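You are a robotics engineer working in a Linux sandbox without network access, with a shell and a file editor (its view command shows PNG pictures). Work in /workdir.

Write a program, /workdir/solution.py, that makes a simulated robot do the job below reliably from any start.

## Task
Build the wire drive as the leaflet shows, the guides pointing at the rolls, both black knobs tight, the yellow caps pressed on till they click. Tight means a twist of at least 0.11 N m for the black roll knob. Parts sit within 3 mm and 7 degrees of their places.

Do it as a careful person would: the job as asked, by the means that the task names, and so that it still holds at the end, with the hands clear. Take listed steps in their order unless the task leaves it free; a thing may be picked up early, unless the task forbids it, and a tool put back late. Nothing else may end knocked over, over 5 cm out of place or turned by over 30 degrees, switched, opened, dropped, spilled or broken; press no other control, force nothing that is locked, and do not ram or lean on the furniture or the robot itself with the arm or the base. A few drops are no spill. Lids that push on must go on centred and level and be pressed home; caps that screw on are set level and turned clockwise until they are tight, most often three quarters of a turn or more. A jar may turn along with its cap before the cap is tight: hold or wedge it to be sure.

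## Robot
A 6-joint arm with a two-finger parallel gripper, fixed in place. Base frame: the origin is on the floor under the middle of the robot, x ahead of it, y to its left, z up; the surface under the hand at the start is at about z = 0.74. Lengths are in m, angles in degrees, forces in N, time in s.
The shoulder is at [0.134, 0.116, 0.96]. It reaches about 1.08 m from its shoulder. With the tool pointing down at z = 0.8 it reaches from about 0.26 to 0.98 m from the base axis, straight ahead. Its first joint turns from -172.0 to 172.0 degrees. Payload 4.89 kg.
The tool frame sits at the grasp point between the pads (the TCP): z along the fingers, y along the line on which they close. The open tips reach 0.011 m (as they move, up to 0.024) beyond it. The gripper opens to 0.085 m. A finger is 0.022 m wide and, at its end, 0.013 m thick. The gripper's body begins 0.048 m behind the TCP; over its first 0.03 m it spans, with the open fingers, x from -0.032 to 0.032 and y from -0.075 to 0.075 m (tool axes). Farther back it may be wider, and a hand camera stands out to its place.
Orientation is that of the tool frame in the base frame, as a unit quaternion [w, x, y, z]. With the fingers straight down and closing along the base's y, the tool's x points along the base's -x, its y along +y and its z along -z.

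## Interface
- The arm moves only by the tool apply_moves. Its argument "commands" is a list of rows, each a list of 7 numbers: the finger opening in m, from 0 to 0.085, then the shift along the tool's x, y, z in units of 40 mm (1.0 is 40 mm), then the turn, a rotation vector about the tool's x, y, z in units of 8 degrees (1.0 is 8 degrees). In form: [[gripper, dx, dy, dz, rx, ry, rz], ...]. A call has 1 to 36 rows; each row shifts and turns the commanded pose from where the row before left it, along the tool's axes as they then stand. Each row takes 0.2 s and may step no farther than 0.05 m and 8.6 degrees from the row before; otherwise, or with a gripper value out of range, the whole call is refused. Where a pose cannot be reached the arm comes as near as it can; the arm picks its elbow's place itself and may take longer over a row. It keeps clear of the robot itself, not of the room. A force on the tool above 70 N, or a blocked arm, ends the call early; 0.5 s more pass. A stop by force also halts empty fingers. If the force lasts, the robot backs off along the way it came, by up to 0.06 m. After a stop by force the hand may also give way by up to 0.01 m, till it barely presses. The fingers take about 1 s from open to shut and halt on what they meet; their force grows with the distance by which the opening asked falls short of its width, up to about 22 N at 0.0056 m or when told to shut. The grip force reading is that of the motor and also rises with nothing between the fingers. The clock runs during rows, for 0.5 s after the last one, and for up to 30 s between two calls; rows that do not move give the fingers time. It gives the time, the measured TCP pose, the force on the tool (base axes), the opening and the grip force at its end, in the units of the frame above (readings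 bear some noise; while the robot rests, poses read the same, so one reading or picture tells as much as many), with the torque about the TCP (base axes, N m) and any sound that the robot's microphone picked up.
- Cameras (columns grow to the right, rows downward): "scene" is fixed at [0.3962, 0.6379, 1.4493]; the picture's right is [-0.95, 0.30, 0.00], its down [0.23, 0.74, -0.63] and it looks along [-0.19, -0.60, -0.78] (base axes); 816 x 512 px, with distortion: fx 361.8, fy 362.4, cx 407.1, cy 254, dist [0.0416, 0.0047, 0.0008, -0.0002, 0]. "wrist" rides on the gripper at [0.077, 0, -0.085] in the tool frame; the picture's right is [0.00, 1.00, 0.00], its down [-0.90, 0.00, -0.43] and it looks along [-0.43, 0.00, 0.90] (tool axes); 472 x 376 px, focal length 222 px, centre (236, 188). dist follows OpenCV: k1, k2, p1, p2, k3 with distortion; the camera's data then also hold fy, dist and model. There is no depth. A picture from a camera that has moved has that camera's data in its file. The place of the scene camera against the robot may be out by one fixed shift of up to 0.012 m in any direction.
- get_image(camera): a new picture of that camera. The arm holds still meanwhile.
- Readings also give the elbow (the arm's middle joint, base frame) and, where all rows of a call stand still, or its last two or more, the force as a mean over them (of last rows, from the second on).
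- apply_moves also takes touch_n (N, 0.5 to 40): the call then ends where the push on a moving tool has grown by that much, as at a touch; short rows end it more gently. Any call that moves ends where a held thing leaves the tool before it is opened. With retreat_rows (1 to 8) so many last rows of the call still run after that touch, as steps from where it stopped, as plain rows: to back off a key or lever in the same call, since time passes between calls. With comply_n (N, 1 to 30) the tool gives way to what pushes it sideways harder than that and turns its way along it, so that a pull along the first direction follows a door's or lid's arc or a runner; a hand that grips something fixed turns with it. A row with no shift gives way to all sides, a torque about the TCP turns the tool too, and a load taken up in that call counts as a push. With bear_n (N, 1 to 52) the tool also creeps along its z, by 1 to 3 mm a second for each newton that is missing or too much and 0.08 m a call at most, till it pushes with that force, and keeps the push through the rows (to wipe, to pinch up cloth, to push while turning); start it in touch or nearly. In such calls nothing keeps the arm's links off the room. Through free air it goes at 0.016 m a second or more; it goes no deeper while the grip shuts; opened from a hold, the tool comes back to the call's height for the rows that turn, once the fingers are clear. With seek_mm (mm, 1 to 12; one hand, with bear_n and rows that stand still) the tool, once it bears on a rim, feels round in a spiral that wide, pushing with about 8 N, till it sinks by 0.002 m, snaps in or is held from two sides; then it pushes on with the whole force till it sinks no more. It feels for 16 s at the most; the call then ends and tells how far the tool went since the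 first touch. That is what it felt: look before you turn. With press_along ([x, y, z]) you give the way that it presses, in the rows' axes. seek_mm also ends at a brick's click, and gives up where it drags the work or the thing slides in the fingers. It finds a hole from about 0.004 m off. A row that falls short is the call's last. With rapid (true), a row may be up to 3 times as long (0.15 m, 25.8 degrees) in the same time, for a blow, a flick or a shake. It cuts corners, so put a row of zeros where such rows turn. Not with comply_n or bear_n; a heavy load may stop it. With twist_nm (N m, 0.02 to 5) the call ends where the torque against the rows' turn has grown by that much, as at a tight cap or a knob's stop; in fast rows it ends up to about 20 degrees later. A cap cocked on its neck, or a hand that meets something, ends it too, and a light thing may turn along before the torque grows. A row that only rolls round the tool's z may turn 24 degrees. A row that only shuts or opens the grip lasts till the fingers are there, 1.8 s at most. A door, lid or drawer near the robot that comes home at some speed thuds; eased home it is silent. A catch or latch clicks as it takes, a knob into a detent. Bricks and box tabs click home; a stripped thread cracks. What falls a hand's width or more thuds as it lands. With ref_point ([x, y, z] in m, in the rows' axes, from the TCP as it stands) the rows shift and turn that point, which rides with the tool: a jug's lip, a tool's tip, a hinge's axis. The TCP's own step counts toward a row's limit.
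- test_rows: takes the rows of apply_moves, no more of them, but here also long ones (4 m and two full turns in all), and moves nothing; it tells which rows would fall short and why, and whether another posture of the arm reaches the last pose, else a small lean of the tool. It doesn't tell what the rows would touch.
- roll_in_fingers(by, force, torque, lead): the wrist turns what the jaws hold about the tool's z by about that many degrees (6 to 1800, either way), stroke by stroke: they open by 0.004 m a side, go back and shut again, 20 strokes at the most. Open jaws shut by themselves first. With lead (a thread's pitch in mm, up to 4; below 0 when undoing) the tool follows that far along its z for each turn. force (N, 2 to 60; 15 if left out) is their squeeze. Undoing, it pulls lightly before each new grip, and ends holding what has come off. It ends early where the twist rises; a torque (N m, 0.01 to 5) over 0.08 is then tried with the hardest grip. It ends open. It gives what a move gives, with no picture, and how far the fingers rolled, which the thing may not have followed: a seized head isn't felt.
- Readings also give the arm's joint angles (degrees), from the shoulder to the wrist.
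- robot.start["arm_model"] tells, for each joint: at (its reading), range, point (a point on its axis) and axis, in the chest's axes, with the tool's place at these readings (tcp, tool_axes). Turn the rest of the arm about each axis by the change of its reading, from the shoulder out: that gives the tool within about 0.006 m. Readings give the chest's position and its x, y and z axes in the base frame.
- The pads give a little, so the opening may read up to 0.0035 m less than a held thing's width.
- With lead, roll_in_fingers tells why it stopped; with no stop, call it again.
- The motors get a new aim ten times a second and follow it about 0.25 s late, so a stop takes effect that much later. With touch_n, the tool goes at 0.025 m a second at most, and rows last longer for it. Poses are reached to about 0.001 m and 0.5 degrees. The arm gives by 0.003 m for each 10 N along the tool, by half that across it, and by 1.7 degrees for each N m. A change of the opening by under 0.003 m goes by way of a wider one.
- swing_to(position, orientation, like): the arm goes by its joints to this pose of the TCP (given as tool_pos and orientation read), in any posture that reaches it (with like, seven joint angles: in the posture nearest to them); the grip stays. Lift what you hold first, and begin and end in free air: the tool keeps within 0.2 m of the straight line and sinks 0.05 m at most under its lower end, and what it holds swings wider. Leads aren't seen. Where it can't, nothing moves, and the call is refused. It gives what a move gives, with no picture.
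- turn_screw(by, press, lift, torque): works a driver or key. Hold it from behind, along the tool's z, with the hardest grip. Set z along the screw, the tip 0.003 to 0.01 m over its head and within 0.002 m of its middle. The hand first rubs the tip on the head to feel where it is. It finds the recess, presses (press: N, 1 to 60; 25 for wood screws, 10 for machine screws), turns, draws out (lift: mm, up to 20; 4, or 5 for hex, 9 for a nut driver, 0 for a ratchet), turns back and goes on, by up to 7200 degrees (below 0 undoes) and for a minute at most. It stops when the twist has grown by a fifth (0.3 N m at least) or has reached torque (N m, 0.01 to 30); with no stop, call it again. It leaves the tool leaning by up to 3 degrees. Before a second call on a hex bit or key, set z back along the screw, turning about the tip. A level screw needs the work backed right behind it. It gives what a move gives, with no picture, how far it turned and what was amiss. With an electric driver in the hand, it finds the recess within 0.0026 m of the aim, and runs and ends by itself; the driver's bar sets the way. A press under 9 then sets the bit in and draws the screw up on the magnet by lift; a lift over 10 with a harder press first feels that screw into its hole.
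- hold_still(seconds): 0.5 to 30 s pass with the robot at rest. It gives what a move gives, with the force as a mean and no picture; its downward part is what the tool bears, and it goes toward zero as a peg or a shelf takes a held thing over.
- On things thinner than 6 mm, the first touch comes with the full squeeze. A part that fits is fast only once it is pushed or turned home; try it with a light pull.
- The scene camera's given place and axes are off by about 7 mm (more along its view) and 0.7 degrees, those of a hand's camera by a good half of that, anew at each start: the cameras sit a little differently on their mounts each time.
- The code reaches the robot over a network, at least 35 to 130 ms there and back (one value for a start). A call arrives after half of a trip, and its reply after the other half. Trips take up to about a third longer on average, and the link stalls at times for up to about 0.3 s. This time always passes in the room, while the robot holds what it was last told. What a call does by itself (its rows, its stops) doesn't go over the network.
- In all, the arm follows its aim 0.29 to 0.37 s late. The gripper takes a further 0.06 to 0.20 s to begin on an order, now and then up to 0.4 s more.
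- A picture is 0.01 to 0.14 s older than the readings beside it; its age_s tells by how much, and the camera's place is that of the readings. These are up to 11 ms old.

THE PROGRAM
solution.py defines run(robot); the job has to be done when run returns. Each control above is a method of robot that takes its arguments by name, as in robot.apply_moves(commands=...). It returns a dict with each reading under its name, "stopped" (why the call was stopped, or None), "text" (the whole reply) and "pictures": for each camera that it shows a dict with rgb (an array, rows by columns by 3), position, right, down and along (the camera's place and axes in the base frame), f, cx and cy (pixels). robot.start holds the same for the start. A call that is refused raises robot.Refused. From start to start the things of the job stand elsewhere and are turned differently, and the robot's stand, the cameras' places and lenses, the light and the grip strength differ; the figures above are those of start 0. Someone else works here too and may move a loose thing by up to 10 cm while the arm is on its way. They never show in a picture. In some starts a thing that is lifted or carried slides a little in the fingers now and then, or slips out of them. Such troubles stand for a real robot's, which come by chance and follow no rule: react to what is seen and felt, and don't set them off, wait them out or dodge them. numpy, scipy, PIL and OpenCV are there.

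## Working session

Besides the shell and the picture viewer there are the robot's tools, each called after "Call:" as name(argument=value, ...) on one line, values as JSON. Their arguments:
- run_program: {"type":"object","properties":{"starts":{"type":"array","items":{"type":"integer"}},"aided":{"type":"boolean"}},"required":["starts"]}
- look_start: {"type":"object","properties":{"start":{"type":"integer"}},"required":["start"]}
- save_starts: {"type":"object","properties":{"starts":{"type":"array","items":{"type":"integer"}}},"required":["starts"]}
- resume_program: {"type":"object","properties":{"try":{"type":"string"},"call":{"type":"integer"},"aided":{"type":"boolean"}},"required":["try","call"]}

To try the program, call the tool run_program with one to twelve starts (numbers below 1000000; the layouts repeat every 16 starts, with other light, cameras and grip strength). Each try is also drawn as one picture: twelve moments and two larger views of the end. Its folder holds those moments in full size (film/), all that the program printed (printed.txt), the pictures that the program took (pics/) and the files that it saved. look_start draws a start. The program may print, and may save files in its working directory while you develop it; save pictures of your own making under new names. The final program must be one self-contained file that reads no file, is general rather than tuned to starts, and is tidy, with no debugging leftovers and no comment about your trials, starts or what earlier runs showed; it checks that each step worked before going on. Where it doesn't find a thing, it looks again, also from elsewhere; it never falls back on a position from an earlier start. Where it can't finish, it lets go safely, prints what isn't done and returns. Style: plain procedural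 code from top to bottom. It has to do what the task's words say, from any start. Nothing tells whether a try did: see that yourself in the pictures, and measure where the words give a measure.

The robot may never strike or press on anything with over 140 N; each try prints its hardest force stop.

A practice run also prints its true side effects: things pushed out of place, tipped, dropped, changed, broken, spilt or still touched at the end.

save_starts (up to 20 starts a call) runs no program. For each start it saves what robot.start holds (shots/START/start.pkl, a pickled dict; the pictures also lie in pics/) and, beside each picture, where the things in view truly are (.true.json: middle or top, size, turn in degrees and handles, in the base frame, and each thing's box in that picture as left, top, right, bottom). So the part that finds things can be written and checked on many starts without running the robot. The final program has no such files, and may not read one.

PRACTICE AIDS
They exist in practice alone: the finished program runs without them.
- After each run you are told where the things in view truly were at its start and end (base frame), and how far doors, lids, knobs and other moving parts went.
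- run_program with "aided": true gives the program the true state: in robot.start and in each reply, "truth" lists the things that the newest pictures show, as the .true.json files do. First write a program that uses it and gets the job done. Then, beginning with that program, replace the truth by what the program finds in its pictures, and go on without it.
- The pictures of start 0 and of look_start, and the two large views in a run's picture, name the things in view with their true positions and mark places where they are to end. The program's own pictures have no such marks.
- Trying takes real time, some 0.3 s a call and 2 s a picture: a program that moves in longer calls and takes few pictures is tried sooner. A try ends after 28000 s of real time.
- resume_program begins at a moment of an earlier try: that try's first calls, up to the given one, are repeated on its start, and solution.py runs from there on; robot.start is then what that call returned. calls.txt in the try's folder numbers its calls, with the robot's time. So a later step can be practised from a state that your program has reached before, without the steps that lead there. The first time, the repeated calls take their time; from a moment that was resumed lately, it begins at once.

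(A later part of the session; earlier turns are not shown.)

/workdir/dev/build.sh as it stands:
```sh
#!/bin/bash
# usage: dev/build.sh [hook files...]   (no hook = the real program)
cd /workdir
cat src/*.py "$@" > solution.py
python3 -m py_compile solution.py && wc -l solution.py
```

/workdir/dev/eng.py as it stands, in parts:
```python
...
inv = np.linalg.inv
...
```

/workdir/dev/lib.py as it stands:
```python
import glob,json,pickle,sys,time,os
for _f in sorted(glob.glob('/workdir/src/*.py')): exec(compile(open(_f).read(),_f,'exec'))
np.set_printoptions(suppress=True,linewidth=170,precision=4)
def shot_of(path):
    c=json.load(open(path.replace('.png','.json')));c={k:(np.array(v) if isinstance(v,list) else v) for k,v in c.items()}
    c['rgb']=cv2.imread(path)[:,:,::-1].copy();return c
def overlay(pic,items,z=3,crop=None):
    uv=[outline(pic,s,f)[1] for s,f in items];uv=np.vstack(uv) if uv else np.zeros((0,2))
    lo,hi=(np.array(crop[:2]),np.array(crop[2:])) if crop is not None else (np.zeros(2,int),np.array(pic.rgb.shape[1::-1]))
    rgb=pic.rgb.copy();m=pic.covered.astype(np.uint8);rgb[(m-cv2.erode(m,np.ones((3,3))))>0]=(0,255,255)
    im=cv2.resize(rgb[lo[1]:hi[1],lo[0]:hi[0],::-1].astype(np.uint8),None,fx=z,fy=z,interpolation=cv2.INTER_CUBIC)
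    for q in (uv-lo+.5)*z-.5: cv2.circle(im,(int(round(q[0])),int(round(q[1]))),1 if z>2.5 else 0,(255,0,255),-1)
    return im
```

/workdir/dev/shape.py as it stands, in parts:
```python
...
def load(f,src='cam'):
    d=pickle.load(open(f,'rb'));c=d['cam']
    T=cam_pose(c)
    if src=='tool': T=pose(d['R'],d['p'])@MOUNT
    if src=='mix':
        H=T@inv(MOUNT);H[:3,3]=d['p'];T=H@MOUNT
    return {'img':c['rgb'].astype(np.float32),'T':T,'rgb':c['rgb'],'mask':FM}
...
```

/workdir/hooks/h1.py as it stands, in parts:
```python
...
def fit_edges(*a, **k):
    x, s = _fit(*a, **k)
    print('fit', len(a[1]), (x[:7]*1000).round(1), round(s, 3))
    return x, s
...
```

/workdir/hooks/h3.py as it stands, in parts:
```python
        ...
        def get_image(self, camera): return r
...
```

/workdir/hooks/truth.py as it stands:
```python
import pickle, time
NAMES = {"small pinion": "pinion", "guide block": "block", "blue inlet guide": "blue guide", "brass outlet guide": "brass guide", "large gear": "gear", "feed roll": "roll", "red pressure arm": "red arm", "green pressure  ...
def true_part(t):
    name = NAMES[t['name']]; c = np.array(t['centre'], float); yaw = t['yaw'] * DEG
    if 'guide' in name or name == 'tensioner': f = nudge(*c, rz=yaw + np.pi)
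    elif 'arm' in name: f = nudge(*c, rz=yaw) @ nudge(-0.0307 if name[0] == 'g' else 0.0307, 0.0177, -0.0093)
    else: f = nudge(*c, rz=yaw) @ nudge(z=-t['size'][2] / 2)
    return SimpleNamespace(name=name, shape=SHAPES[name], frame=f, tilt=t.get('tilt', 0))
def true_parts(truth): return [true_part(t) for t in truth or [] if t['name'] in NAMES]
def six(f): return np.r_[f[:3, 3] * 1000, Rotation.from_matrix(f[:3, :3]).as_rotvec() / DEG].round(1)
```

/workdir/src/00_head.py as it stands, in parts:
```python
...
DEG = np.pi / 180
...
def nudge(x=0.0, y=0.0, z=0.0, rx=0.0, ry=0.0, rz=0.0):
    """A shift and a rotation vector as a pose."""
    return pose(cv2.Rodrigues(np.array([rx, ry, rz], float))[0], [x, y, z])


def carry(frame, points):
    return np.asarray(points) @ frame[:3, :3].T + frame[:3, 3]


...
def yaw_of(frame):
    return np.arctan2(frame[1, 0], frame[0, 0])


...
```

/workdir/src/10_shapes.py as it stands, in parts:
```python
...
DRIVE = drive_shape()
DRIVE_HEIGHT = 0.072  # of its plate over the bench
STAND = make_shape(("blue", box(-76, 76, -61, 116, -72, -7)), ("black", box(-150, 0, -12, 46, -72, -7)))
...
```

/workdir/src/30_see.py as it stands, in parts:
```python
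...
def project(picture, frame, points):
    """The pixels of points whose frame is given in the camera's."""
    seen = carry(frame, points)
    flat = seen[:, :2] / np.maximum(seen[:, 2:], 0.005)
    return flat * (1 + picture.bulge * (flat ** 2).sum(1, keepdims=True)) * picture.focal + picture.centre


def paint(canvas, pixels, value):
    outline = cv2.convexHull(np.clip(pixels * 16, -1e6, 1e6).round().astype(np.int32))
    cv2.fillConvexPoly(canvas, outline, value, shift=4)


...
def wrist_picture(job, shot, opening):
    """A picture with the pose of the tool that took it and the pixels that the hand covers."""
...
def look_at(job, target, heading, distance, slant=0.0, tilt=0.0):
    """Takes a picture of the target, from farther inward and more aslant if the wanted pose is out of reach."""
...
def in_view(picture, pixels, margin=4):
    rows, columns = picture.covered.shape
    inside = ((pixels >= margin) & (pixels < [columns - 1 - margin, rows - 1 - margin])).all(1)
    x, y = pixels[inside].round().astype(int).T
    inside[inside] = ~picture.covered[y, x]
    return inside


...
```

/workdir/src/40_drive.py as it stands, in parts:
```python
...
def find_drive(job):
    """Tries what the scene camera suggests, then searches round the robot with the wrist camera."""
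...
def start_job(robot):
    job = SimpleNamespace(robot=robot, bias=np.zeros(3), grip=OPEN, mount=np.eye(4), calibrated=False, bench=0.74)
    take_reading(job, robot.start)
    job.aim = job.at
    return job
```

```bash
cd /workdir
cat > hooks/h4.py <<'EOF'
def run(robot):
    np.set_printoptions(suppress=True, linewidth=200)
    job = start_job(robot)
    find_drive(job)
    print('drive', job.drive[:3, 3].round(4), round(yaw_of(job.drive)/DEG, 2), 'mount', (job.mount[:3, 3]*1000).round(1), 'clock', job.reply['clock'])
    for u, v, turn, dist, slant, tilt in [(-.39, .03, 0, .35, 8, 0), (-.13, .03, 0, .35, 8, 0), (.13, .03, 0, .35, 8, 0), (.39, .03, 0, .35, 8, 0),
                                          (.33, .22, 0, .33, 12, 0), (0, .22, 0, .33, 5, -5), (-.33, .22, 0, .33, 12, 0),
                                          (-.11, .03, -80, .28, 35, 15), (0, -.06, 0, .26, 30, 10), (.11, .03, 80, .28, 35, 15)]:
        look_at(job, carry(job.drive, [u, v, -DRIVE_HEIGHT]), yaw_of(job.drive)+np.pi/2+turn*DEG, dist, slant*DEG, tilt*DEG)
    truth = robot.get_image(camera='scene')['truth']
    pickle.dump((job.drive, job.mount), open('cal.pkl', 'wb'))
EOF
dev/build.sh hooks/truth.py hooks/h4.py
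```

```text
670 solution.py
```

Call:
run_program(starts=[17,18,19,22,23,25,26,27,28,29,30,31], aided=true)

```text
start 17: the program ran to its end; ended at 84 s after 35 calls; force stops 0; side effects: none; picture: runs/013_start17/film.png
truly, at the start (base frame, m): small pinion middle [0.254, 0.701, 0.75], turned 97.0 degrees; guide block middle [0.546, 0.737, 0.756], turned -127.0 degrees; blue inlet guide middle [0.454, 0.716, 0.747], turned 88.0 degrees; brass outlet guide middle [0.728, 0.515, 0.747], turned 133.0 degrees; large gear middle [0.367, 0.674, 0.751], turned 173.0 degrees; feed roll middle [0.184, 0.894, 0.746], turned 71.0 degrees; red pressure arm middle [0.404, 0.846, 0.749], turned -138.0 degrees; orange tensioner middle [0.7, 0.604, 0.747], turned -49.0 degrees; large gear middle [0.597, 0.418, 0.751], turned 128.0 degrees; feed roll middle [0.852, 0.251, 0.746], turned -133.0 degrees; green pressure arm middle [0.864, 0.425, 0.749], turned -53.0 degrees; orange tensioner middle [0.797, 0.189, 0.747], turned 153.0 degrees; black roll knob middle [0.123, 0.786, 0.749], turned 151.0 degrees; yellow pivot cap middle [0.333, 0.733, 0.747], turned 120.0 degrees; black roll knob middle [0.709, 0.341, 0.749], turned 124.0 degrees; yellow pivot cap middle [0.907, 0.284, 0.747], turned -29.0 degrees
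truly, at the end (base frame, m): small pinion middle [0.254, 0.701, 0.75], turned 97.0 degrees; guide block middle [0.546, 0.737, 0.756], turned -127.0 degrees; blue inlet guide middle [0.454, 0.716, 0.747], turned 88.0 degrees; brass outlet guide middle [0.728, 0.515, 0.747], turned 133.0 degrees; large gear middle [0.367, 0.674, 0.751], turned 173.0 degrees; feed roll middle [0.184, 0.894, 0.746], turned 71.0 degrees; red pressure arm middle [0.404, 0.846, 0.749], turned -138.0 degrees; orange tensioner middle [0.7, 0.604, 0.747], turned -49.0 degrees; large gear middle [0.597, 0.418, 0.751], turned 128.0 degrees; green pressure arm middle [0.864, 0.425, 0.749], turned -53.0 degrees; orange tensioner middle [0.797, 0.189, 0.747], turned 153.0 degrees; black roll knob middle [0.123, 0.786, 0.749], turned 151.0 degrees; yellow pivot cap middle [0.333, 0.733, 0.747], turned 120.0 degrees; black roll knob middle [0.709, 0.341, 0.749], turned 124.0 degrees; leaflet middle [0.788, 0.731, 0.873], turned -49.0 degrees
drive [0.5024 0.5301 0.8117] -45.18 mount [-1.7  1.4 -3.7] clock 45.7

start 18: the program ran to its end; ended at 85 s after 35 calls; force stops 0; side effects: none; picture: runs/013_start18/film.png
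truly, at the start (base frame, m): small pinion middle [0.209, 0.681, 0.75], turned 94.0 degrees; guide block middle [0.258, 0.767, 0.756], turned -15.0 degrees; blue inlet guide middle [0.236, 0.818, 0.747], turned -146.0 degrees; brass outlet guide middle [0.589, 0.607, 0.747], turned 134.0 degrees; large gear middle [0.353, 0.898, 0.751], turned 101.0 degrees; feed roll middle [0.02, 0.747, 0.746], turned -32.0 degrees; red pressure arm middle [0.51, 0.694, 0.749], turned 152.0 degrees; orange tensioner middle [0.582, 0.546, 0.747], turned 134.0 degrees; large gear middle [0.643, 0.293, 0.751], turned 93.0 degrees; feed roll middle [0.549, 0.21, 0.746], turned -27.0 degrees; green pressure arm middle [0.44, 0.386, 0.749], turned -54.0 degrees; orange tensioner middle [0.744, 0.451, 0.747], turned 95.0 degrees; black roll knob middle [0.141, 0.773, 0.749], turned -156.0 degrees; yellow pivot cap middle [0.1, 0.825, 0.747], turned 37.0 degrees; black roll knob middle [0.524, 0.346, 0.749], turned -114.0 degrees; yellow pivot cap middle [0.645, 0.484, 0.747], turned -147.0 degrees
truly, at the end (base frame, m): small pinion middle [0.209, 0.681, 0.75], turned 94.0 degrees; guide block middle [0.258, 0.767, 0.756], turned -15.0 degrees; blue inlet guide middle [0.236, 0.818, 0.747], turned -146.0 degrees; brass outlet guide middle [0.589, 0.607, 0.747], turned 134.0 degrees; large gear middle [0.353, 0.898, 0.751], turned 101.0 degrees; feed roll middle [0.02, 0.747, 0.746], turned -32.0 degrees; red pressure arm middle [0.51, 0.694, 0.749], turned 152.0 degrees; orange tensioner middle [0.582, 0.546, 0.747], turned 134.0 degrees; large gear middle [0.643, 0.293, 0.751], turned 93.0 degrees; feed roll middle [0.549, 0.21, 0.746], turned -27.0 degrees; green pressure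 arm middle [0.44, 0.386, 0.749], turned -54.0 degrees; orange tensioner middle [0.744, 0.451, 0.747], turned 95.0 degrees; black roll knob middle [0.141, 0.773, 0.749], turned -156.0 degrees; yellow pivot cap middle [0.1, 0.825, 0.747], turned 37.0 degrees; black roll knob middle [0.524, 0.346, 0.749], turned -114.0 degrees; yellow pivot cap middle [0.645, 0.484, 0.747], turned -147.0 degrees
drive [0.3251 0.5666 0.8117] -45.32 mount [-0.3  4.3  3.4] clock 44.9

start 19: the program ran to its end; ended at 84 s after 35 calls; force stops 0; side effects: none; picture: runs/013_start19/film.png
truly, at the start (base frame, m): small pinion middle [0.03, 0.911, 0.75], turned -66.0 degrees; guide block middle [0.275, 0.712, 0.756], turned -1.0 degrees; blue inlet guide middle [0.253, 0.851, 0.747], turned 169.0 degrees; brass outlet guide middle [0.66, 0.595, 0.747], turned 138.0 degrees; large gear middle [0.125, 0.964, 0.751], turned -60.0 degrees; feed roll middle [0.118, 0.844, 0.746], turned 42.0 degrees; red pressure arm middle [0.318, 0.783, 0.749], turned 161.0 degrees; orange tensioner middle [0.78, 0.387, 0.747], turned 17.0 degrees; large gear middle [0.772, 0.29, 0.751], turned 143.0 degrees; feed roll middle [0.619, 0.207, 0.746], turned -88.0 degrees; green pressure arm middle [0.561, 0.685, 0.749], turned 80.0 degrees; orange tensioner middle [0.704, 0.263, 0.747], turned 101.0 degrees; black roll knob middle [0.117, 0.773, 0.749], turned -49.0 degrees; yellow pivot cap middle [0.186, 0.845, 0.747], turned -155.0 degrees; black roll knob middle [0.543, 0.302, 0.749], turned 151.0 degrees; yellow pivot cap middle [0.536, 0.489, 0.747], turned 141.0 degrees
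truly, at the end (base frame, m): small pinion middle [0.03, 0.911, 0.75], turned -66.0 degrees; guide block middle [0.275, 0.712, 0.756], turned -1.0 degrees; blue inlet guide middle [0.253, 0.851, 0.747], turned 169.0 degrees; brass outlet guide middle [0.66, 0.595, 0.747], turned 138.0 degrees; large gear middle [0.125, 0.964, 0.751], turned -60.0 degrees; feed roll middle [0.118, 0.844, 0.746], turned 42.0 degrees; red pressure arm middle [0.318, 0.783, 0.749], turned 161.0 degrees; large gear middle [0.772, 0.29, 0.751], turned 143.0 degrees; feed roll middle [0.619, 0.207, 0.746], turned -88.0 degrees; green pressure arm middle [0.561, 0.685, 0.749], turned 80.0 degrees; orange tensioner middle [0.704, 0.263, 0.747], turned 101.0 degrees; black roll knob middle [0.117, 0.773, 0.749], turned -49.0 degrees; yellow pivot cap middle [0.186, 0.845, 0.747], turned -155.0 degrees; black roll knob middle [0.543, 0.302, 0.749], turned 151.0 degrees; yellow pivot cap middle [0.536, 0.489, 0.747], turned 141.0 degrees; leaflet middle [0.653, 0.88, 0.873], turned -36.0 degrees
drive [0.3965 0.5649 0.8119] -45.06 mount [ 1.4 -1.5  0.2] clock 45.2

start 22: the program ran to its end; ended at 84 s after 35 calls; force stops 0; side effects: none; picture: runs/013_start22/film.png
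truly, at the start (base frame, m): small pinion middle [0.218, 0.8, 0.75], turned -169.0 degrees; guide block middle [0.408, 0.753, 0.756], turned 132.0 degrees; blue inlet guide middle [0.357, 0.793, 0.747], turned 114.0 degrees; brass outlet guide middle [0.722, 0.508, 0.747], turned -159.0 degrees; large gear middle [0.337, 0.882, 0.751], turned -176.0 degrees; feed roll middle [0.19, 0.667, 0.746], turned -34.0 degrees; red pressure arm middle [0.511, 0.697, 0.749], turned 61.0 degrees; orange tensioner middle [0.741, 0.357, 0.747], turned 8.0 degrees; large gear middle [0.682, 0.446, 0.751], turned 40.0 degrees; feed roll middle [0.578, 0.281, 0.746], turned -16.0 degrees; green pressure arm middle [0.474, 0.401, 0.749], turned 81.0 degrees; orange tensioner middle [0.663, 0.227, 0.747], turned -152.0 degrees; black roll knob middle [0.178, 0.852, 0.749], turned 119.0 degrees; yellow pivot cap middle [0.256, 0.881, 0.747], turned -127.0 degrees; black roll knob middle [0.599, 0.437, 0.749], turned 26.0 degrees; yellow pivot cap middle [0.76, 0.284, 0.747], turned -54.0 degrees
truly, at the end (base frame, m): small pinion middle [0.218, 0.8, 0.75], turned -169.0 degrees; guide block middle [0.408, 0.753, 0.756], turned 132.0 degrees; blue inlet guide middle [0.357, 0.793, 0.747], turned 114.0 degrees; brass outlet guide middle [0.722, 0.508, 0.747], turned -159.0 degrees; large gear middle [0.337, 0.882, 0.751], turned -176.0 degrees; feed roll middle [0.19, 0.667, 0.746], turned -34.0 degrees; red pressure arm middle [0.511, 0.697, 0.749], turned 61.0 degrees; large gear middle [0.682, 0.446, 0.751], turned 40.0 degrees; feed roll middle [0.578, 0.281, 0.746], turned -16.0 degrees; green pressure arm middle [0.474, 0.401, 0.749], turned 81.0 degrees; orange tensioner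 middle [0.663, 0.227, 0.747], turned -152.0 degrees; black roll knob middle [0.178, 0.852, 0.749], turned 119.0 degrees; yellow pivot cap middle [0.256, 0.881, 0.747], turned -127.0 degrees; black roll knob middle [0.599, 0.437, 0.749], turned 26.0 degrees; yellow pivot cap middle [0.76, 0.284, 0.747], turned -54.0 degrees; leaflet middle [0.698, 0.819, 0.873], turned -56.0 degrees
drive [0.3955 0.5648 0.8119] -45.1 mount [0.8 0.7 2.3] clock 45.3

start 23: the program ran to its end; ended at 83 s after 35 calls; force stops 0; side effects: none; picture: runs/013_start23/film.png
truly, at the start (base frame, m): small pinion middle [0.221, 0.673, 0.75], turned 168.0 degrees; guide block middle [0.299, 0.777, 0.756], turned 37.0 degrees; blue inlet guide middle [0.516, 0.81, 0.747], turned -85.0 degrees; brass outlet guide middle [0.651, 0.527, 0.747], turned 112.0 degrees; large gear middle [0.286, 0.56, 0.751], turned 46.0 degrees; feed roll middle [0.232, 0.803, 0.746], turned 33.0 degrees; red pressure arm middle [0.414, 0.715, 0.749], turned 108.0 degrees; orange tensioner middle [0.533, 0.657, 0.747], turned 44.0 degrees; large gear middle [0.525, 0.403, 0.751], turned -152.0 degrees; feed roll middle [0.622, 0.232, 0.746], turned 177.0 degrees; green pressure arm middle [0.875, 0.307, 0.749], turned -171.0 degrees; orange tensioner middle [0.575, 0.465, 0.747], turned -66.0 degrees; black roll knob middle [0.109, 0.769, 0.749], turned -66.0 degrees; yellow pivot cap middle [0.35, 0.76, 0.747], turned -158.0 degrees; black roll knob middle [0.635, 0.383, 0.749], turned -146.0 degrees; yellow pivot cap middle [0.717, 0.504, 0.747], turned -123.0 degrees
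truly, at the end (base frame, m): small pinion middle [0.221, 0.673, 0.75], turned 168.0 degrees; guide block middle [0.299, 0.777, 0.756], turned 37.0 degrees; blue inlet guide middle [0.516, 0.81, 0.747], turned -85.0 degrees; brass outlet guide middle [0.651, 0.527, 0.747], turned 112.0 degrees; large gear middle [0.286, 0.56, 0.751], turned 46.0 degrees; feed roll middle [0.232, 0.803, 0.746], turned 33.0 degrees; red pressure arm middle [0.414, 0.715, 0.749], turned 108.0 degrees; orange tensioner middle [0.533, 0.657, 0.747], turned 44.0 degrees; large gear middle [0.525, 0.403, 0.751], turned -152.0 degrees; feed roll middle [0.622, 0.232, 0.746], turned 177.0 degrees; green pressure arm middle [0.875, 0.307, 0.749], turned -171.0 degrees; orange tensioner middle [0.575, 0.465, 0.747], turned -66.0 degrees; black roll knob middle [0.109, 0.769, 0.749], turned -66.0 degrees; yellow pivot cap middle [0.35, 0.76, 0.747], turned -158.0 degrees; black roll knob middle [0.635, 0.383, 0.749], turned -146.0 degrees; yellow pivot cap middle [0.717, 0.504, 0.747], turned -123.0 degrees
drive [0.4308 0.5294 0.8121] -45.02 mount [ 3.1  2.6 -1. ] clock 46.7

start 25: the program ran to its end; ended at 84 s after 35 calls; force stops 0; side effects: none; picture: runs/013_start25/film.png
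truly, at the start (base frame, m): small pinion middle [0.618, -0.063, 0.75], turned -148.0 degrees; guide block middle [0.836, 0.188, 0.756], turned -135.0 degrees; blue inlet guide middle [0.851, -0.072, 0.747], turned 42.0 degrees; brass outlet guide middle [0.641, -0.346, 0.747], turned 93.0 degrees; large gear middle [0.806, -0.27, 0.751], turned -46.0 degrees; feed roll middle [0.743, -0.009, 0.746], turned -125.0 degrees; red pressure arm middle [0.777, -0.131, 0.749], turned 2.0 degrees; orange tensioner middle [0.378, -0.476, 0.747], turned 0.0 degrees; large gear middle [0.396, -0.329, 0.751], turned -136.0 degrees; feed roll middle [0.28, -0.388, 0.746], turned -124.0 degrees; green pressure arm middle [0.511, -0.363, 0.749], turned 107.0 degrees; orange tensioner middle [0.415, -0.22, 0.747], turned -51.0 degrees; black roll knob middle [0.71, 0.072, 0.749], turned 171.0 degrees; yellow pivot cap middle [0.972, 0.055, 0.747], turned -30.0 degrees; black roll knob middle [0.278, -0.49, 0.749], turned -178.0 degrees; yellow pivot cap middle [0.502, -0.484, 0.747], turned -21.0 degrees
truly, at the end (base frame, m): small pinion middle [0.618, -0.063, 0.75], turned -148.0 degrees; guide block middle [0.836, 0.188, 0.756], turned -135.0 degrees; blue inlet guide middle [0.851, -0.072, 0.747], turned 42.0 degrees; brass outlet guide middle [0.641, -0.346, 0.747], turned 93.0 degrees; large gear middle [0.806, -0.27, 0.751], turned -46.0 degrees; red pressure arm middle [0.777, -0.131, 0.749], turned 2.0 degrees; orange tensioner middle [0.378, -0.476, 0.747], turned 0.0 degrees; large gear middle [0.396, -0.329, 0.751], turned -136.0 degrees; feed roll middle [0.28, -0.388, 0.746], turned -124.0 degrees; green pressure arm middle [0.511, -0.363, 0.749], turned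 107.0 degrees; orange tensioner middle [0.415, -0.22, 0.747], turned -51.0 degrees; black roll knob middle [0.71, 0.072, 0.749], turned 171.0 degrees; yellow pivot cap middle [0.972, 0.055, 0.747], turned -30.0 degrees; black roll knob middle [0.278, -0.49, 0.749], turned -178.0 degrees; yellow pivot cap middle [0.502, -0.484, 0.747], turned -21.0 degrees; leaflet middle [0.854, -0.464, 0.873], turned -128.0 degrees
drive [ 0.5652 -0.1846  0.8122] -135.09 mount [-1.3  0.3  1.8] clock 46.3

start 26: the program ran to its end; ended at 83 s after 35 calls; force stops 0; side effects: none; picture: runs/013_start26/film.png
truly, at the start (base frame, m): small pinion middle [0.203, 0.509, 0.75], turned -14.0 degrees; guide block middle [0.352, 0.804, 0.756], turned 94.0 degrees; blue inlet guide middle [0.232, 0.658, 0.747], turned -111.0 degrees; brass outlet guide middle [0.633, 0.346, 0.747], turned 149.0 degrees; large gear middle [0.165, 0.575, 0.751], turned 152.0 degrees; feed roll middle [0.097, 0.641, 0.746], turned 130.0 degrees; red pressure arm middle [0.526, 0.559, 0.749], turned -20.0 degrees; orange tensioner middle [0.35, 0.312, 0.747], turned -19.0 degrees; large gear middle [0.444, 0.32, 0.751], turned 15.0 degrees; feed roll middle [0.58, 0.264, 0.746], turned 158.0 degrees; green pressure arm middle [0.555, 0.454, 0.749], turned -128.0 degrees; orange tensioner middle [0.709, 0.392, 0.747], turned 52.0 degrees; black roll knob middle [0.062, 0.776, 0.749], turned 144.0 degrees; yellow pivot cap middle [0.197, 0.882, 0.747], turned -37.0 degrees; black roll knob middle [0.524, 0.18, 0.749], turned 99.0 degrees; yellow pivot cap middle [0.636, 0.09, 0.747], turned -152.0 degrees
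truly, at the end (base frame, m): small pinion middle [0.203, 0.509, 0.75], turned -14.0 degrees; guide block middle [0.352, 0.804, 0.756], turned 94.0 degrees; blue inlet guide middle [0.232, 0.658, 0.747], turned -111.0 degrees; brass outlet guide middle [0.633, 0.346, 0.747], turned 149.0 degrees; large gear middle [0.165, 0.575, 0.751], turned 152.0 degrees; feed roll middle [0.097, 0.641, 0.746], turned 130.0 degrees; red pressure arm middle [0.526, 0.559, 0.749], turned -20.0 degrees; orange tensioner middle [0.35, 0.312, 0.747], turned -19.0 degrees; large gear middle [0.444, 0.32, 0.751], turned 15.0 degrees; feed roll middle [0.58, 0.264, 0.746], turned 158.0 degrees; green pressure arm middle [0.555, 0.454, 0.749], turned -128.0 degrees; orange tensioner middle [0.709, 0.392, 0.747], turned 52.0 degrees; black roll knob middle [0.062, 0.776, 0.749], turned 144.0 degrees; yellow pivot cap middle [0.197, 0.882, 0.747], turned -37.0 degrees; black roll knob middle [0.524, 0.18, 0.749], turned 99.0 degrees; yellow pivot cap middle [0.636, 0.09, 0.747], turned -152.0 degrees
drive [0.3616 0.4595 0.8121] -44.83 mount [2.5 0.5 0.7] clock 45.8

start 27: the program ran to its end; ended at 82 s after 35 calls; force stops 0; side effects: none; picture: runs/013_start27/film.png
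truly, at the start (base frame, m): small pinion middle [0.351, 0.686, 0.75], turned -118.0 degrees; guide block middle [0.307, 0.494, 0.756], turned 106.0 degrees; blue inlet guide middle [0.477, 0.591, 0.747], turned -141.0 degrees; brass outlet guide middle [0.645, 0.351, 0.747], turned 170.0 degrees; large gear middle [0.287, 0.419, 0.751], turned -114.0 degrees; feed roll middle [0.204, 0.585, 0.746], turned 125.0 degrees; red pressure arm middle [0.165, 0.753, 0.749], turned 36.0 degrees; orange tensioner middle [0.575, 0.506, 0.747], turned -158.0 degrees; large gear middle [0.818, 0.372, 0.751], turned -179.0 degrees; feed roll middle [0.621, 0.182, 0.746], turned -140.0 degrees; green pressure arm middle [0.551, 0.286, 0.749], turned -114.0 degrees; orange tensioner middle [0.811, 0.177, 0.747], turned -106.0 degrees; black roll knob middle [0.43, 0.608, 0.749], turned -74.0 degrees; yellow pivot cap middle [0.27, 0.551, 0.747], turned 122.0 degrees; black roll knob middle [0.599, 0.105, 0.749], turned -121.0 degrees; yellow pivot cap middle [0.739, 0.299, 0.747], turned -71.0 degrees
truly, at the end (base frame, m): small pinion middle [0.351, 0.686, 0.75], turned -118.0 degrees; guide block middle [0.307, 0.494, 0.756], turned 106.0 degrees; blue inlet guide middle [0.477, 0.591, 0.747], turned -141.0 degrees; brass outlet guide middle [0.645, 0.351, 0.747], turned 170.0 degrees; large gear middle [0.287, 0.419, 0.751], turned -114.0 degrees; feed roll middle [0.204, 0.585, 0.746], turned 125.0 degrees; red pressure arm middle [0.165, 0.753, 0.749], turned 36.0 degrees; orange tensioner middle [0.575, 0.506, 0.747], turned -158.0 degrees; large gear middle [0.818, 0.372, 0.751], turned -179.0 degrees; feed roll middle [0.621, 0.182, 0.746], turned -140.0 degrees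; green pressure arm middle [0.551, 0.286, 0.749], turned -114.0 degrees; orange tensioner middle [0.811, 0.177, 0.747], turned -106.0 degrees; black roll knob middle [0.43, 0.608, 0.749], turned -74.0 degrees; yellow pivot cap middle [0.27, 0.551, 0.747], turned 122.0 degrees; black roll knob middle [0.599, 0.105, 0.749], turned -121.0 degrees; yellow pivot cap middle [0.739, 0.299, 0.747], turned -71.0 degrees
drive [0.4324 0.3885 0.8122] -44.52 mount [ -3.1   1.5 -10.1] clock 44.5

start 28: the program ran to its end; ended at 85 s after 35 calls; force stops 0; side effects: none; picture: runs/013_start28/film.png
truly, at the start (base frame, m): small pinion middle [0.744, 0.347, 0.75], turned 16.0 degrees; guide block middle [0.669, 0.387, 0.756], turned -114.0 degrees; blue inlet guide middle [0.834, 0.353, 0.747], turned 72.0 degrees; brass outlet guide middle [0.895, -0.116, 0.747], turned -165.0 degrees; large gear middle [0.841, 0.47, 0.751], turned 25.0 degrees; feed roll middle [0.72, 0.515, 0.746], turned 39.0 degrees; red pressure arm middle [0.93, 0.12, 0.749], turned 35.0 degrees; orange tensioner middle [0.907, -0.024, 0.747], turned 106.0 degrees; large gear middle [0.701, -0.057, 0.751], turned 111.0 degrees; feed roll middle [0.674, -0.189, 0.746], turned -36.0 degrees; green pressure arm middle [0.799, -0.133, 0.749], turned -104.0 degrees; black roll knob middle [0.794, 0.62, 0.749], turned -160.0 degrees; yellow pivot cap middle [0.704, 0.591, 0.747], turned 78.0 degrees; black roll knob middle [0.795, -0.288, 0.749], turned 146.0 degrees; yellow pivot cap middle [0.897, -0.195, 0.747], turned 39.0 degrees
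truly, at the end (base frame, m): small pinion middle [0.744, 0.347, 0.75], turned 16.0 degrees; guide block middle [0.669, 0.387, 0.756], turned -114.0 degrees; blue inlet guide middle [0.834, 0.353, 0.747], turned 72.0 degrees; brass outlet guide middle [0.895, -0.116, 0.747], turned -165.0 degrees; large gear middle [0.841, 0.47, 0.751], turned 25.0 degrees; feed roll middle [0.72, 0.515, 0.746], turned 39.0 degrees; red pressure arm middle [0.93, 0.12, 0.749], turned 35.0 degrees; orange tensioner middle [0.907, -0.024, 0.747], turned 106.0 degrees; large gear middle [0.701, -0.057, 0.751], turned 111.0 degrees; feed roll middle [0.674, -0.189, 0.746], turned -36.0 degrees; green pressure arm middle [0.799, -0.133, 0.749], turned -104.0 degrees; orange tensioner middle [0.848, 0.028, 0.747], turned -95.0 degrees; black roll knob middle [0.794, 0.62, 0.749], turned -160.0 degrees; yellow pivot cap middle [0.704, 0.591, 0.747], turned 78.0 degrees; black roll knob middle [0.795, -0.288, 0.749], turned 146.0 degrees; leaflet middle [1.145, 0.104, 0.873], turned -88.0 degrees
drive [0.7306 0.1697 0.8121] -90.04 mount [ 1.2  0.9 -0.9] clock 46.9

start 29: the program ran to its end; ended at 82 s after 35 calls; force stops 0; side effects: none; picture: runs/013_start29/film.png
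truly, at the start (base frame, m): small pinion middle [0.184, 0.495, 0.75], turned 167.0 degrees; guide block middle [0.174, 0.654, 0.756], turned 139.0 degrees; blue inlet guide middle [0.281, 0.741, 0.747], turned 121.0 degrees; brass outlet guide middle [0.526, 0.463, 0.747], turned 77.0 degrees; large gear middle [0.25, 0.84, 0.751], turned -39.0 degrees; feed roll middle [-0.059, 0.673, 0.746], turned 83.0 degrees; red pressure arm middle [0.086, 0.62, 0.749], turned -77.0 degrees; orange tensioner middle [0.584, 0.2, 0.747], turned 42.0 degrees; large gear middle [0.515, 0.368, 0.751], turned -52.0 degrees; feed roll middle [0.467, 0.148, 0.746], turned -41.0 degrees; green pressure arm middle [0.436, 0.267, 0.749], turned -103.0 degrees; orange tensioner middle [0.644, 0.258, 0.747], turned -88.0 degrees; black roll knob middle [0.038, 0.786, 0.749], turned -9.0 degrees; yellow pivot cap middle [0.221, 0.678, 0.747], turned 110.0 degrees; black roll knob middle [0.555, 0.258, 0.749], turned -16.0 degrees; yellow pivot cap middle [0.6, 0.403, 0.747], turned 39.0 degrees
truly, at the end (base frame, m): small pinion middle [0.184, 0.495, 0.75], turned 167.0 degrees; guide block middle [0.174, 0.654, 0.756], turned 139.0 degrees; blue inlet guide middle [0.281, 0.741, 0.747], turned 121.0 degrees; brass outlet guide middle [0.526, 0.463, 0.747], turned 77.0 degrees; large gear middle [0.25, 0.84, 0.751], turned -39.0 degrees; feed roll middle [-0.059, 0.673, 0.746], turned 83.0 degrees; red pressure arm middle [0.086, 0.62, 0.749], turned -77.0 degrees; orange tensioner middle [0.584, 0.2, 0.747], turned 42.0 degrees; large gear middle [0.515, 0.368, 0.751], turned -52.0 degrees; feed roll middle [0.467, 0.148, 0.746], turned -41.0 degrees; green pressure arm middle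 [0.436, 0.267, 0.749], turned -103.0 degrees; orange tensioner middle [0.644, 0.258, 0.747], turned -88.0 degrees; black roll knob middle [0.038, 0.786, 0.749], turned -9.0 degrees; yellow pivot cap middle [0.221, 0.678, 0.747], turned 110.0 degrees; black roll knob middle [0.555, 0.258, 0.749], turned -16.0 degrees; yellow pivot cap middle [0.6, 0.403, 0.747], turned 39.0 degrees
drive [0.3256 0.4254 0.8123] -45.1 mount [ 1.5  3.1 -5.7] clock 45.5

start 30: the program ran to its end; ended at 83 s after 35 calls; force stops 0; side effects: none; picture: runs/013_start30/film.png
truly, at the start (base frame, m): small pinion middle [0.462, 0.126, 0.75], turned -32.0 degrees; guide block middle [0.443, 0.298, 0.756], turned -177.0 degrees; blue inlet guide middle [0.713, 0.222, 0.747], turned -26.0 degrees; brass outlet guide middle [0.642, -0.326, 0.747], turned -148.0 degrees; large gear middle [0.718, 0.352, 0.751], turned -58.0 degrees; feed roll middle [0.54, 0.22, 0.746], turned -79.0 degrees; red pressure arm middle [0.712, 0.075, 0.749], turned -103.0 degrees; orange tensioner middle [0.717, -0.409, 0.747], turned -67.0 degrees; large gear middle [0.507, -0.125, 0.751], turned 143.0 degrees; feed roll middle [0.507, -0.387, 0.746], turned 103.0 degrees; green pressure arm middle [0.703, -0.123, 0.749], turned -145.0 degrees; orange tensioner middle [0.61, -0.147, 0.747], turned 112.0 degrees; black roll knob middle [0.542, 0.274, 0.749], turned -10.0 degrees; yellow pivot cap middle [0.588, 0.333, 0.747], turned -95.0 degrees; black roll knob middle [0.551, -0.292, 0.749], turned -122.0 degrees; yellow pivot cap middle [0.632, -0.206, 0.747], turned 7.0 degrees
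truly, at the end (base frame, m): small pinion middle [0.462, 0.126, 0.75], turned -32.0 degrees; guide block middle [0.443, 0.298, 0.756], turned -177.0 degrees; blue inlet guide middle [0.713, 0.222, 0.747], turned -26.0 degrees; brass outlet guide middle [0.642, -0.326, 0.747], turned -148.0 degrees; large gear middle [0.718, 0.352, 0.751], turned -58.0 degrees; feed roll middle [0.54, 0.22, 0.746], turned -79.0 degrees; red pressure arm middle [0.712, 0.075, 0.749], turned -103.0 degrees; orange tensioner middle [0.717, -0.409, 0.747], turned -67.0 degrees; large gear middle [0.507, -0.125, 0.751], turned 143.0 degrees; feed roll middle [0.507, -0.387, 0.746], turned 103.0 degrees; green pressure arm middle [0.703, -0.123, 0.749], turned -145.0 degrees; orange tensioner middle [0.61, -0.147, 0.747], turned 112.0 degrees; black roll knob middle [0.542, 0.274, 0.749], turned -10.0 degrees; yellow pivot cap middle [0.588, 0.333, 0.747], turned -95.0 degrees; black roll knob middle [0.551, -0.292, 0.749], turned -122.0 degrees; yellow pivot cap middle [0.632, -0.206, 0.747], turned 7.0 degrees
drive [0.5289 0.0202 0.8123] -90.33 mount [-0.7  3.6  5.3] clock 45.7

start 31: the program ran to its end; ended at 83 s after 35 calls; force stops 0; side effects: none; picture: runs/013_start31/film.png
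truly, at the start (base frame, m): small pinion middle [0.346, 0.29, 0.75], turned 14.0 degrees; guide block middle [0.242, 0.614, 0.756], turned -140.0 degrees; blue inlet guide middle [0.349, 0.691, 0.747], turned -36.0 degrees; brass outlet guide middle [0.67, 0.315, 0.747], turned 69.0 degrees; large gear middle [0.263, 0.437, 0.751], turned -51.0 degrees; feed roll middle [0.075, 0.567, 0.746], turned 19.0 degrees; red pressure arm middle [0.48, 0.571, 0.749], turned -69.0 degrees; orange tensioner middle [0.796, 0.293, 0.747], turned 78.0 degrees; large gear middle [0.683, 0.024, 0.751], turned -116.0 degrees; feed roll middle [0.573, 0.242, 0.746], turned 176.0 degrees; green pressure arm middle [0.61, 0.488, 0.749], turned -32.0 degrees; orange tensioner middle [0.745, 0.068, 0.747], turned -32.0 degrees; black roll knob middle [0.161, 0.59, 0.749], turned 51.0 degrees; yellow pivot cap middle [0.128, 0.618, 0.747], turned -131.0 degrees; black roll knob middle [0.58, 0.13, 0.749], turned -29.0 degrees; yellow pivot cap middle [0.87, 0.177, 0.747], turned -109.0 degrees
truly, at the end (base frame, m): small pinion middle [0.346, 0.29, 0.75], turned 14.0 degrees; guide block middle [0.242, 0.614, 0.756], turned -140.0 degrees; blue inlet guide middle [0.349, 0.691, 0.747], turned -36.0 degrees; brass outlet guide middle [0.67, 0.315, 0.747], turned 69.0 degrees; large gear middle [0.263, 0.437, 0.751], turned -51.0 degrees; feed roll middle [0.075, 0.567, 0.746], turned 19.0 degrees; red pressure arm middle [0.48, 0.571, 0.749], turned -69.0 degrees; orange tensioner middle [0.796, 0.293, 0.747], turned 78.0 degrees; large gear middle [0.683, 0.024, 0.751], turned -116.0 degrees; feed roll middle [0.573, 0.242, 0.746], turned 176.0 degrees; green pressure arm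 middle [0.61, 0.488, 0.749], turned -32.0 degrees; orange tensioner middle [0.745, 0.068, 0.747], turned -32.0 degrees; black roll knob middle [0.161, 0.59, 0.749], turned 51.0 degrees; black roll knob middle [0.58, 0.13, 0.749], turned -29.0 degrees; yellow pivot cap middle [0.87, 0.177, 0.747], turned -109.0 degrees
drive [0.3957 0.3547 0.8118] -45.02 mount [ 0.5 -5.  -6.3] clock 45.3
```

```bash
cd /workdir
ls runs/013_start17/pics | head -8; cat > src/50_parts.py <<'EOF'
# ---------------------------------------------------------------- finding the parts

def tones_of(picture):
    """Each pixel's brightness, redness and blueness against those of the wood round about."""
    logs = np.log(cv2.GaussianBlur(picture.rgb, (0, 0), 0.6) + 10)
    tones = logs @ np.float32([[1 / 3, 1, 0], [1 / 3, -1, -1], [1 / 3, 0, 1]])
    usual, leeway = np.float32([5.0, 0.13, -0.21]), [0.7, 0.1, 0.14]
    for _ in range(2):
        wood = (np.abs(tones - usual) < leeway).all(2) & ~picture.covered
        sums = np.dstack([tones * wood[..., None], wood]).astype(np.float32)
        overall = sums.mean((0, 1)) + np.float32([5.0, 0.13, -0.21, 1]) / 1000
        sums = cv2.blur(cv2.blur(sums, (61, 61)), (61, 61)) + 0.01 * overall
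        usual, leeway = sums[..., :3] / sums[..., 3:], [0.4, 0.05, 0.08]
    return tones - usual


EOF
cat > dev/data.py <<'EOF'
exec(open('/workdir/dev/lib.py').read());exec(open('/workdir/hooks/truth.py').read())
EXTRA={7:[("orange tensioner",[.533,.657,.747],44),("red pressure arm",[.414,.715,.749],108),("blue inlet guide",[.516,.81,.747],-85),("brass outlet guide",[.651,.527,.747],112),("yellow pivot cap",[.717,.504,.747],0)],12:[("orange tensioner",[.848,.028,.747],-95)]}
def layout_truth(k):
    th={}
    for f in glob.glob(f'/workdir/shots/{k%16}/pics/*.true.json'):
        for t in json.load(open(f))['things']: th[tuple(t['centre'])]=t
    for n,c,y in EXTRA.get(k%16,[]): th.setdefault(tuple(c),dict(name=n,centre=c,yaw=y,size=[0,0,.014]))
    return true_parts(th.values())
def run_job(d):
    k=int(d.split('start')[-1]);drive,mount=pickle.load(open(d+'/cal.pkl','rb'))
    return SimpleNamespace(k=k,drive=drive,mount=mount,calibrated=True,bench=drive[2,3]-.072,truth=layout_truth(k),fitted=[],loose=[])
def run_pics(d,job,opening=.085):
    for f in sorted(glob.glob(d+'/pics/*wrist.png'))[1:]:
        p=wrist_picture(job,shot_of(f),opening);p.file=f;yield p
SURVEYS=sorted(glob.glob('/workdir/runs/009_*')+glob.glob('/workdir/runs/013_*'))
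EOF
cat > dev/t7.py <<'EOF'
exec(open('/workdir/dev/data.py').read())
MATS=['wood','steel','black','brass','blue','red','green','orange','yellow','hole']
X={m:[] for m in MATS};rng=np.random.default_rng(0)
for d in SURVEYS:
    job=run_job(d);print(job.k,len(job.truth),end='; ')
    for pic in run_pics(d,job):
        T=tones_of(pic);hid=np.zeros(T.shape[:2],np.uint8)
        for sh in (DRIVE,STAND):
            for s in sh.solids: paint(hid,project(pic,inv(pic.camera)@job.drive,s),1)
        hid=(cv2.dilate(hid,np.ones((9,9)))>0)|pic.covered
        lab=np.zeros(T.shape[:2],np.uint8);near=np.zeros_like(lab)
        for p in job.truth:
            F=inv(pic.camera)@p.frame
            if F[2,3]<.05 or F[2,3]>.5: continue
            px=project(pic,F,p.shape.corners)
            if not in_view(pic,px).all() or hid[px[:,1].round().astype(int),px[:,0].round().astype(int)].any(): continue
            x,s=fit_edges(p.shape,[pic],lambda q,x:F@nudge(x[0],x[1],rz=x[2]),[.001,.001,.01])
            F=F@nudge(x[0],x[1],rz=x[2])
            for m,s in zip(p.shape.materials,p.shape.solids): paint(lab,project(pic,F,s),MATS.index(m))
        for i,m in enumerate(MATS):
            if i==0: k=(cv2.dilate(lab,np.ones((19,19)))>0)&(cv2.dilate(lab,np.ones((5,5)))==0)&~hid
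            else: k=cv2.erode((lab==i).astype(np.uint8),np.ones((3,3)))>0
            v=T[k];X[m].append(v[rng.permutation(len(v))[:600]])
X={m:np.vstack(v) for m,v in X.items()};pickle.dump(X,open('v/tones.pkl','wb'))
print({m:len(v) for m,v in X.items()})
ims=[]
for m in MATS:
    v=X[m];row=[]
    for i,j,(a,b),(c,e) in((1,2,(-1.3,1.6),(-1.8,1.4)),(0,2,(-2.4,1),(-1.8,1.4))):
        H=np.histogram2d(v[:,j],v[:,i],bins=150,range=[(c,e),(a,b)])[0][::-1]
        im=(255-255*np.log1p(H)/np.log1p(H.max())).astype(np.uint8);im[:,int(150*-a/(b-a))]//=2;im[int(150*e/(e-c))]//=2
        row.append(im)
    im=np.vstack(row);cv2.putText(im,m,(2,12),0,.45,0);im[:,-1]=0;ims.append(im)
cv2.imwrite('v/a.png',np.hstack(ims))
EOF
OMP_NUM_THREADS=1 python3 dev/t7.py
```

```text
000_scene.json
000_scene.png
000_wrist.json
000_wrist.png
003_wrist.json
003_wrist.png
006_wrist.json
006_wrist.png
0 16; 4 16; 8 15; 17 16; 18 16; 19 16; 22 16; 23 15; 25 16; 26 16; 27 16; 28 16; 29 16; 30 16; 31 16; {'wood': 138996, 'steel': 64122, 'black': 75140, 'brass': 43711, 'blue': 20413, 'red': 30036, 'green': 30124, 'orange': 7607, 'yellow': 16705, 'hole': 17502}
```

View /workdir/v/a.png

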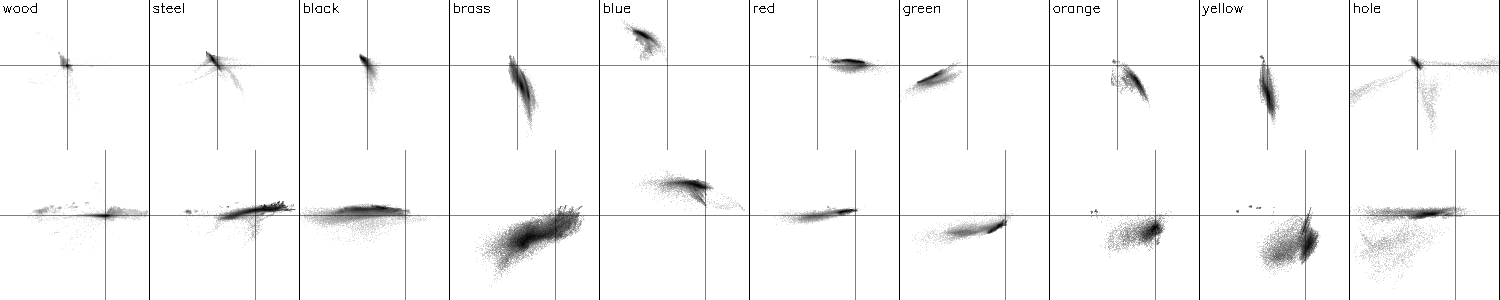

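```bash
cd /workdir; cat > dev/gmm.py <<'EOF'
import pickle,numpy as np
X=pickle.load(open('/workdir/v/tones.pkl','rb'));rng=np.random.default_rng(1)
K=dict(wood=2,steel=4,black=3,brass=4,blue=1,red=2,green=2,orange=2,yellow=3)
for m,k in K.items():
    v=X[m][rng.permutation(len(X[m]))[:20000]].astype(float);best=None
    if m=='wood': v=v[(np.abs(v[:,1])<.12)&(np.abs(v[:,2])<.17)]
    for t in range(4):
        mu=v[rng.choice(len(v),k)];sd=np.tile(v.std(0),(k,1));w=np.ones(k)/k
        for i in range(60):
            p=w*np.exp(-.5*(((v[:,None]-mu)/sd)**2).sum(2))/sd.prod(1);s=p.sum(1,keepdims=True)+.03;r=p/s
            n=r.sum(0);w=n/n.sum();mu=r.T@v/n[:,None];sd=np.sqrt(np.maximum(r.T@v**2/n[:,None]-mu**2,0)+np.array([.05,.012,.015])**2)
        L=np.log(s).mean()
        if best is None or L>best[0]: best=L,w,mu,sd
    _,w,mu,sd=best;o=np.argsort(mu[:,0])
    print(f'    "{m}": ['+', '.join('('+', '.join(f'{x*100:.0f}' for x in [w[i],*mu[i],*sd[i]]).replace('-0,','0,')+')' for i in o)+'],')
EOF
OMP_NUM_THREADS=1 python3 dev/gmm.py
```

```text
    "wood": [(94, -2, 0, 0, 9, 2, 2), (6, 24, -7, 5, 21, 2, 5)],
    "steel": [(13, -50, 2, -1, 16, 4, 4), (19, -17, -5, 8, 16, 3, 3), (58, 26, -9, 14, 21, 2, 3), (10, 48, -14, 21, 13, 3, 4)],
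    "black": [(21, -99, 1, 0, 51, 4, 7), (60, -83, -6, 12, 35, 3, 3), (19, -59, -11, 17, 11, 2, 2)],
    "brass": [(30, -89, 20, -61, 20, 4, 15), (32, -55, 10, -43, 17, 3, 11), (20, -13, 4, -33, 19, 3, 10), (18, 18, -6, -12, 18, 4, 12)],
    "blue": [(100, -31, -46, 64, 22, 9, 8)],
    "red": [(23, -91, 76, -1, 22, 15, 5), (77, -26, 67, 9, 12, 14, 3)],
    "green": [(49, -59, -75, -33, 33, 14, 5), (51, -16, -62, -21, 9, 7, 4)],
    "orange": [(36, -41, 44, -45, 29, 6, 11), (64, -9, 28, -28, 14, 11, 9)],
    "yellow": [(27, -56, 9, -74, 19, 3, 19), (41, -1, 2, -67, 14, 2, 12), (33, 4, -5, -40, 11, 4, 17)],
```

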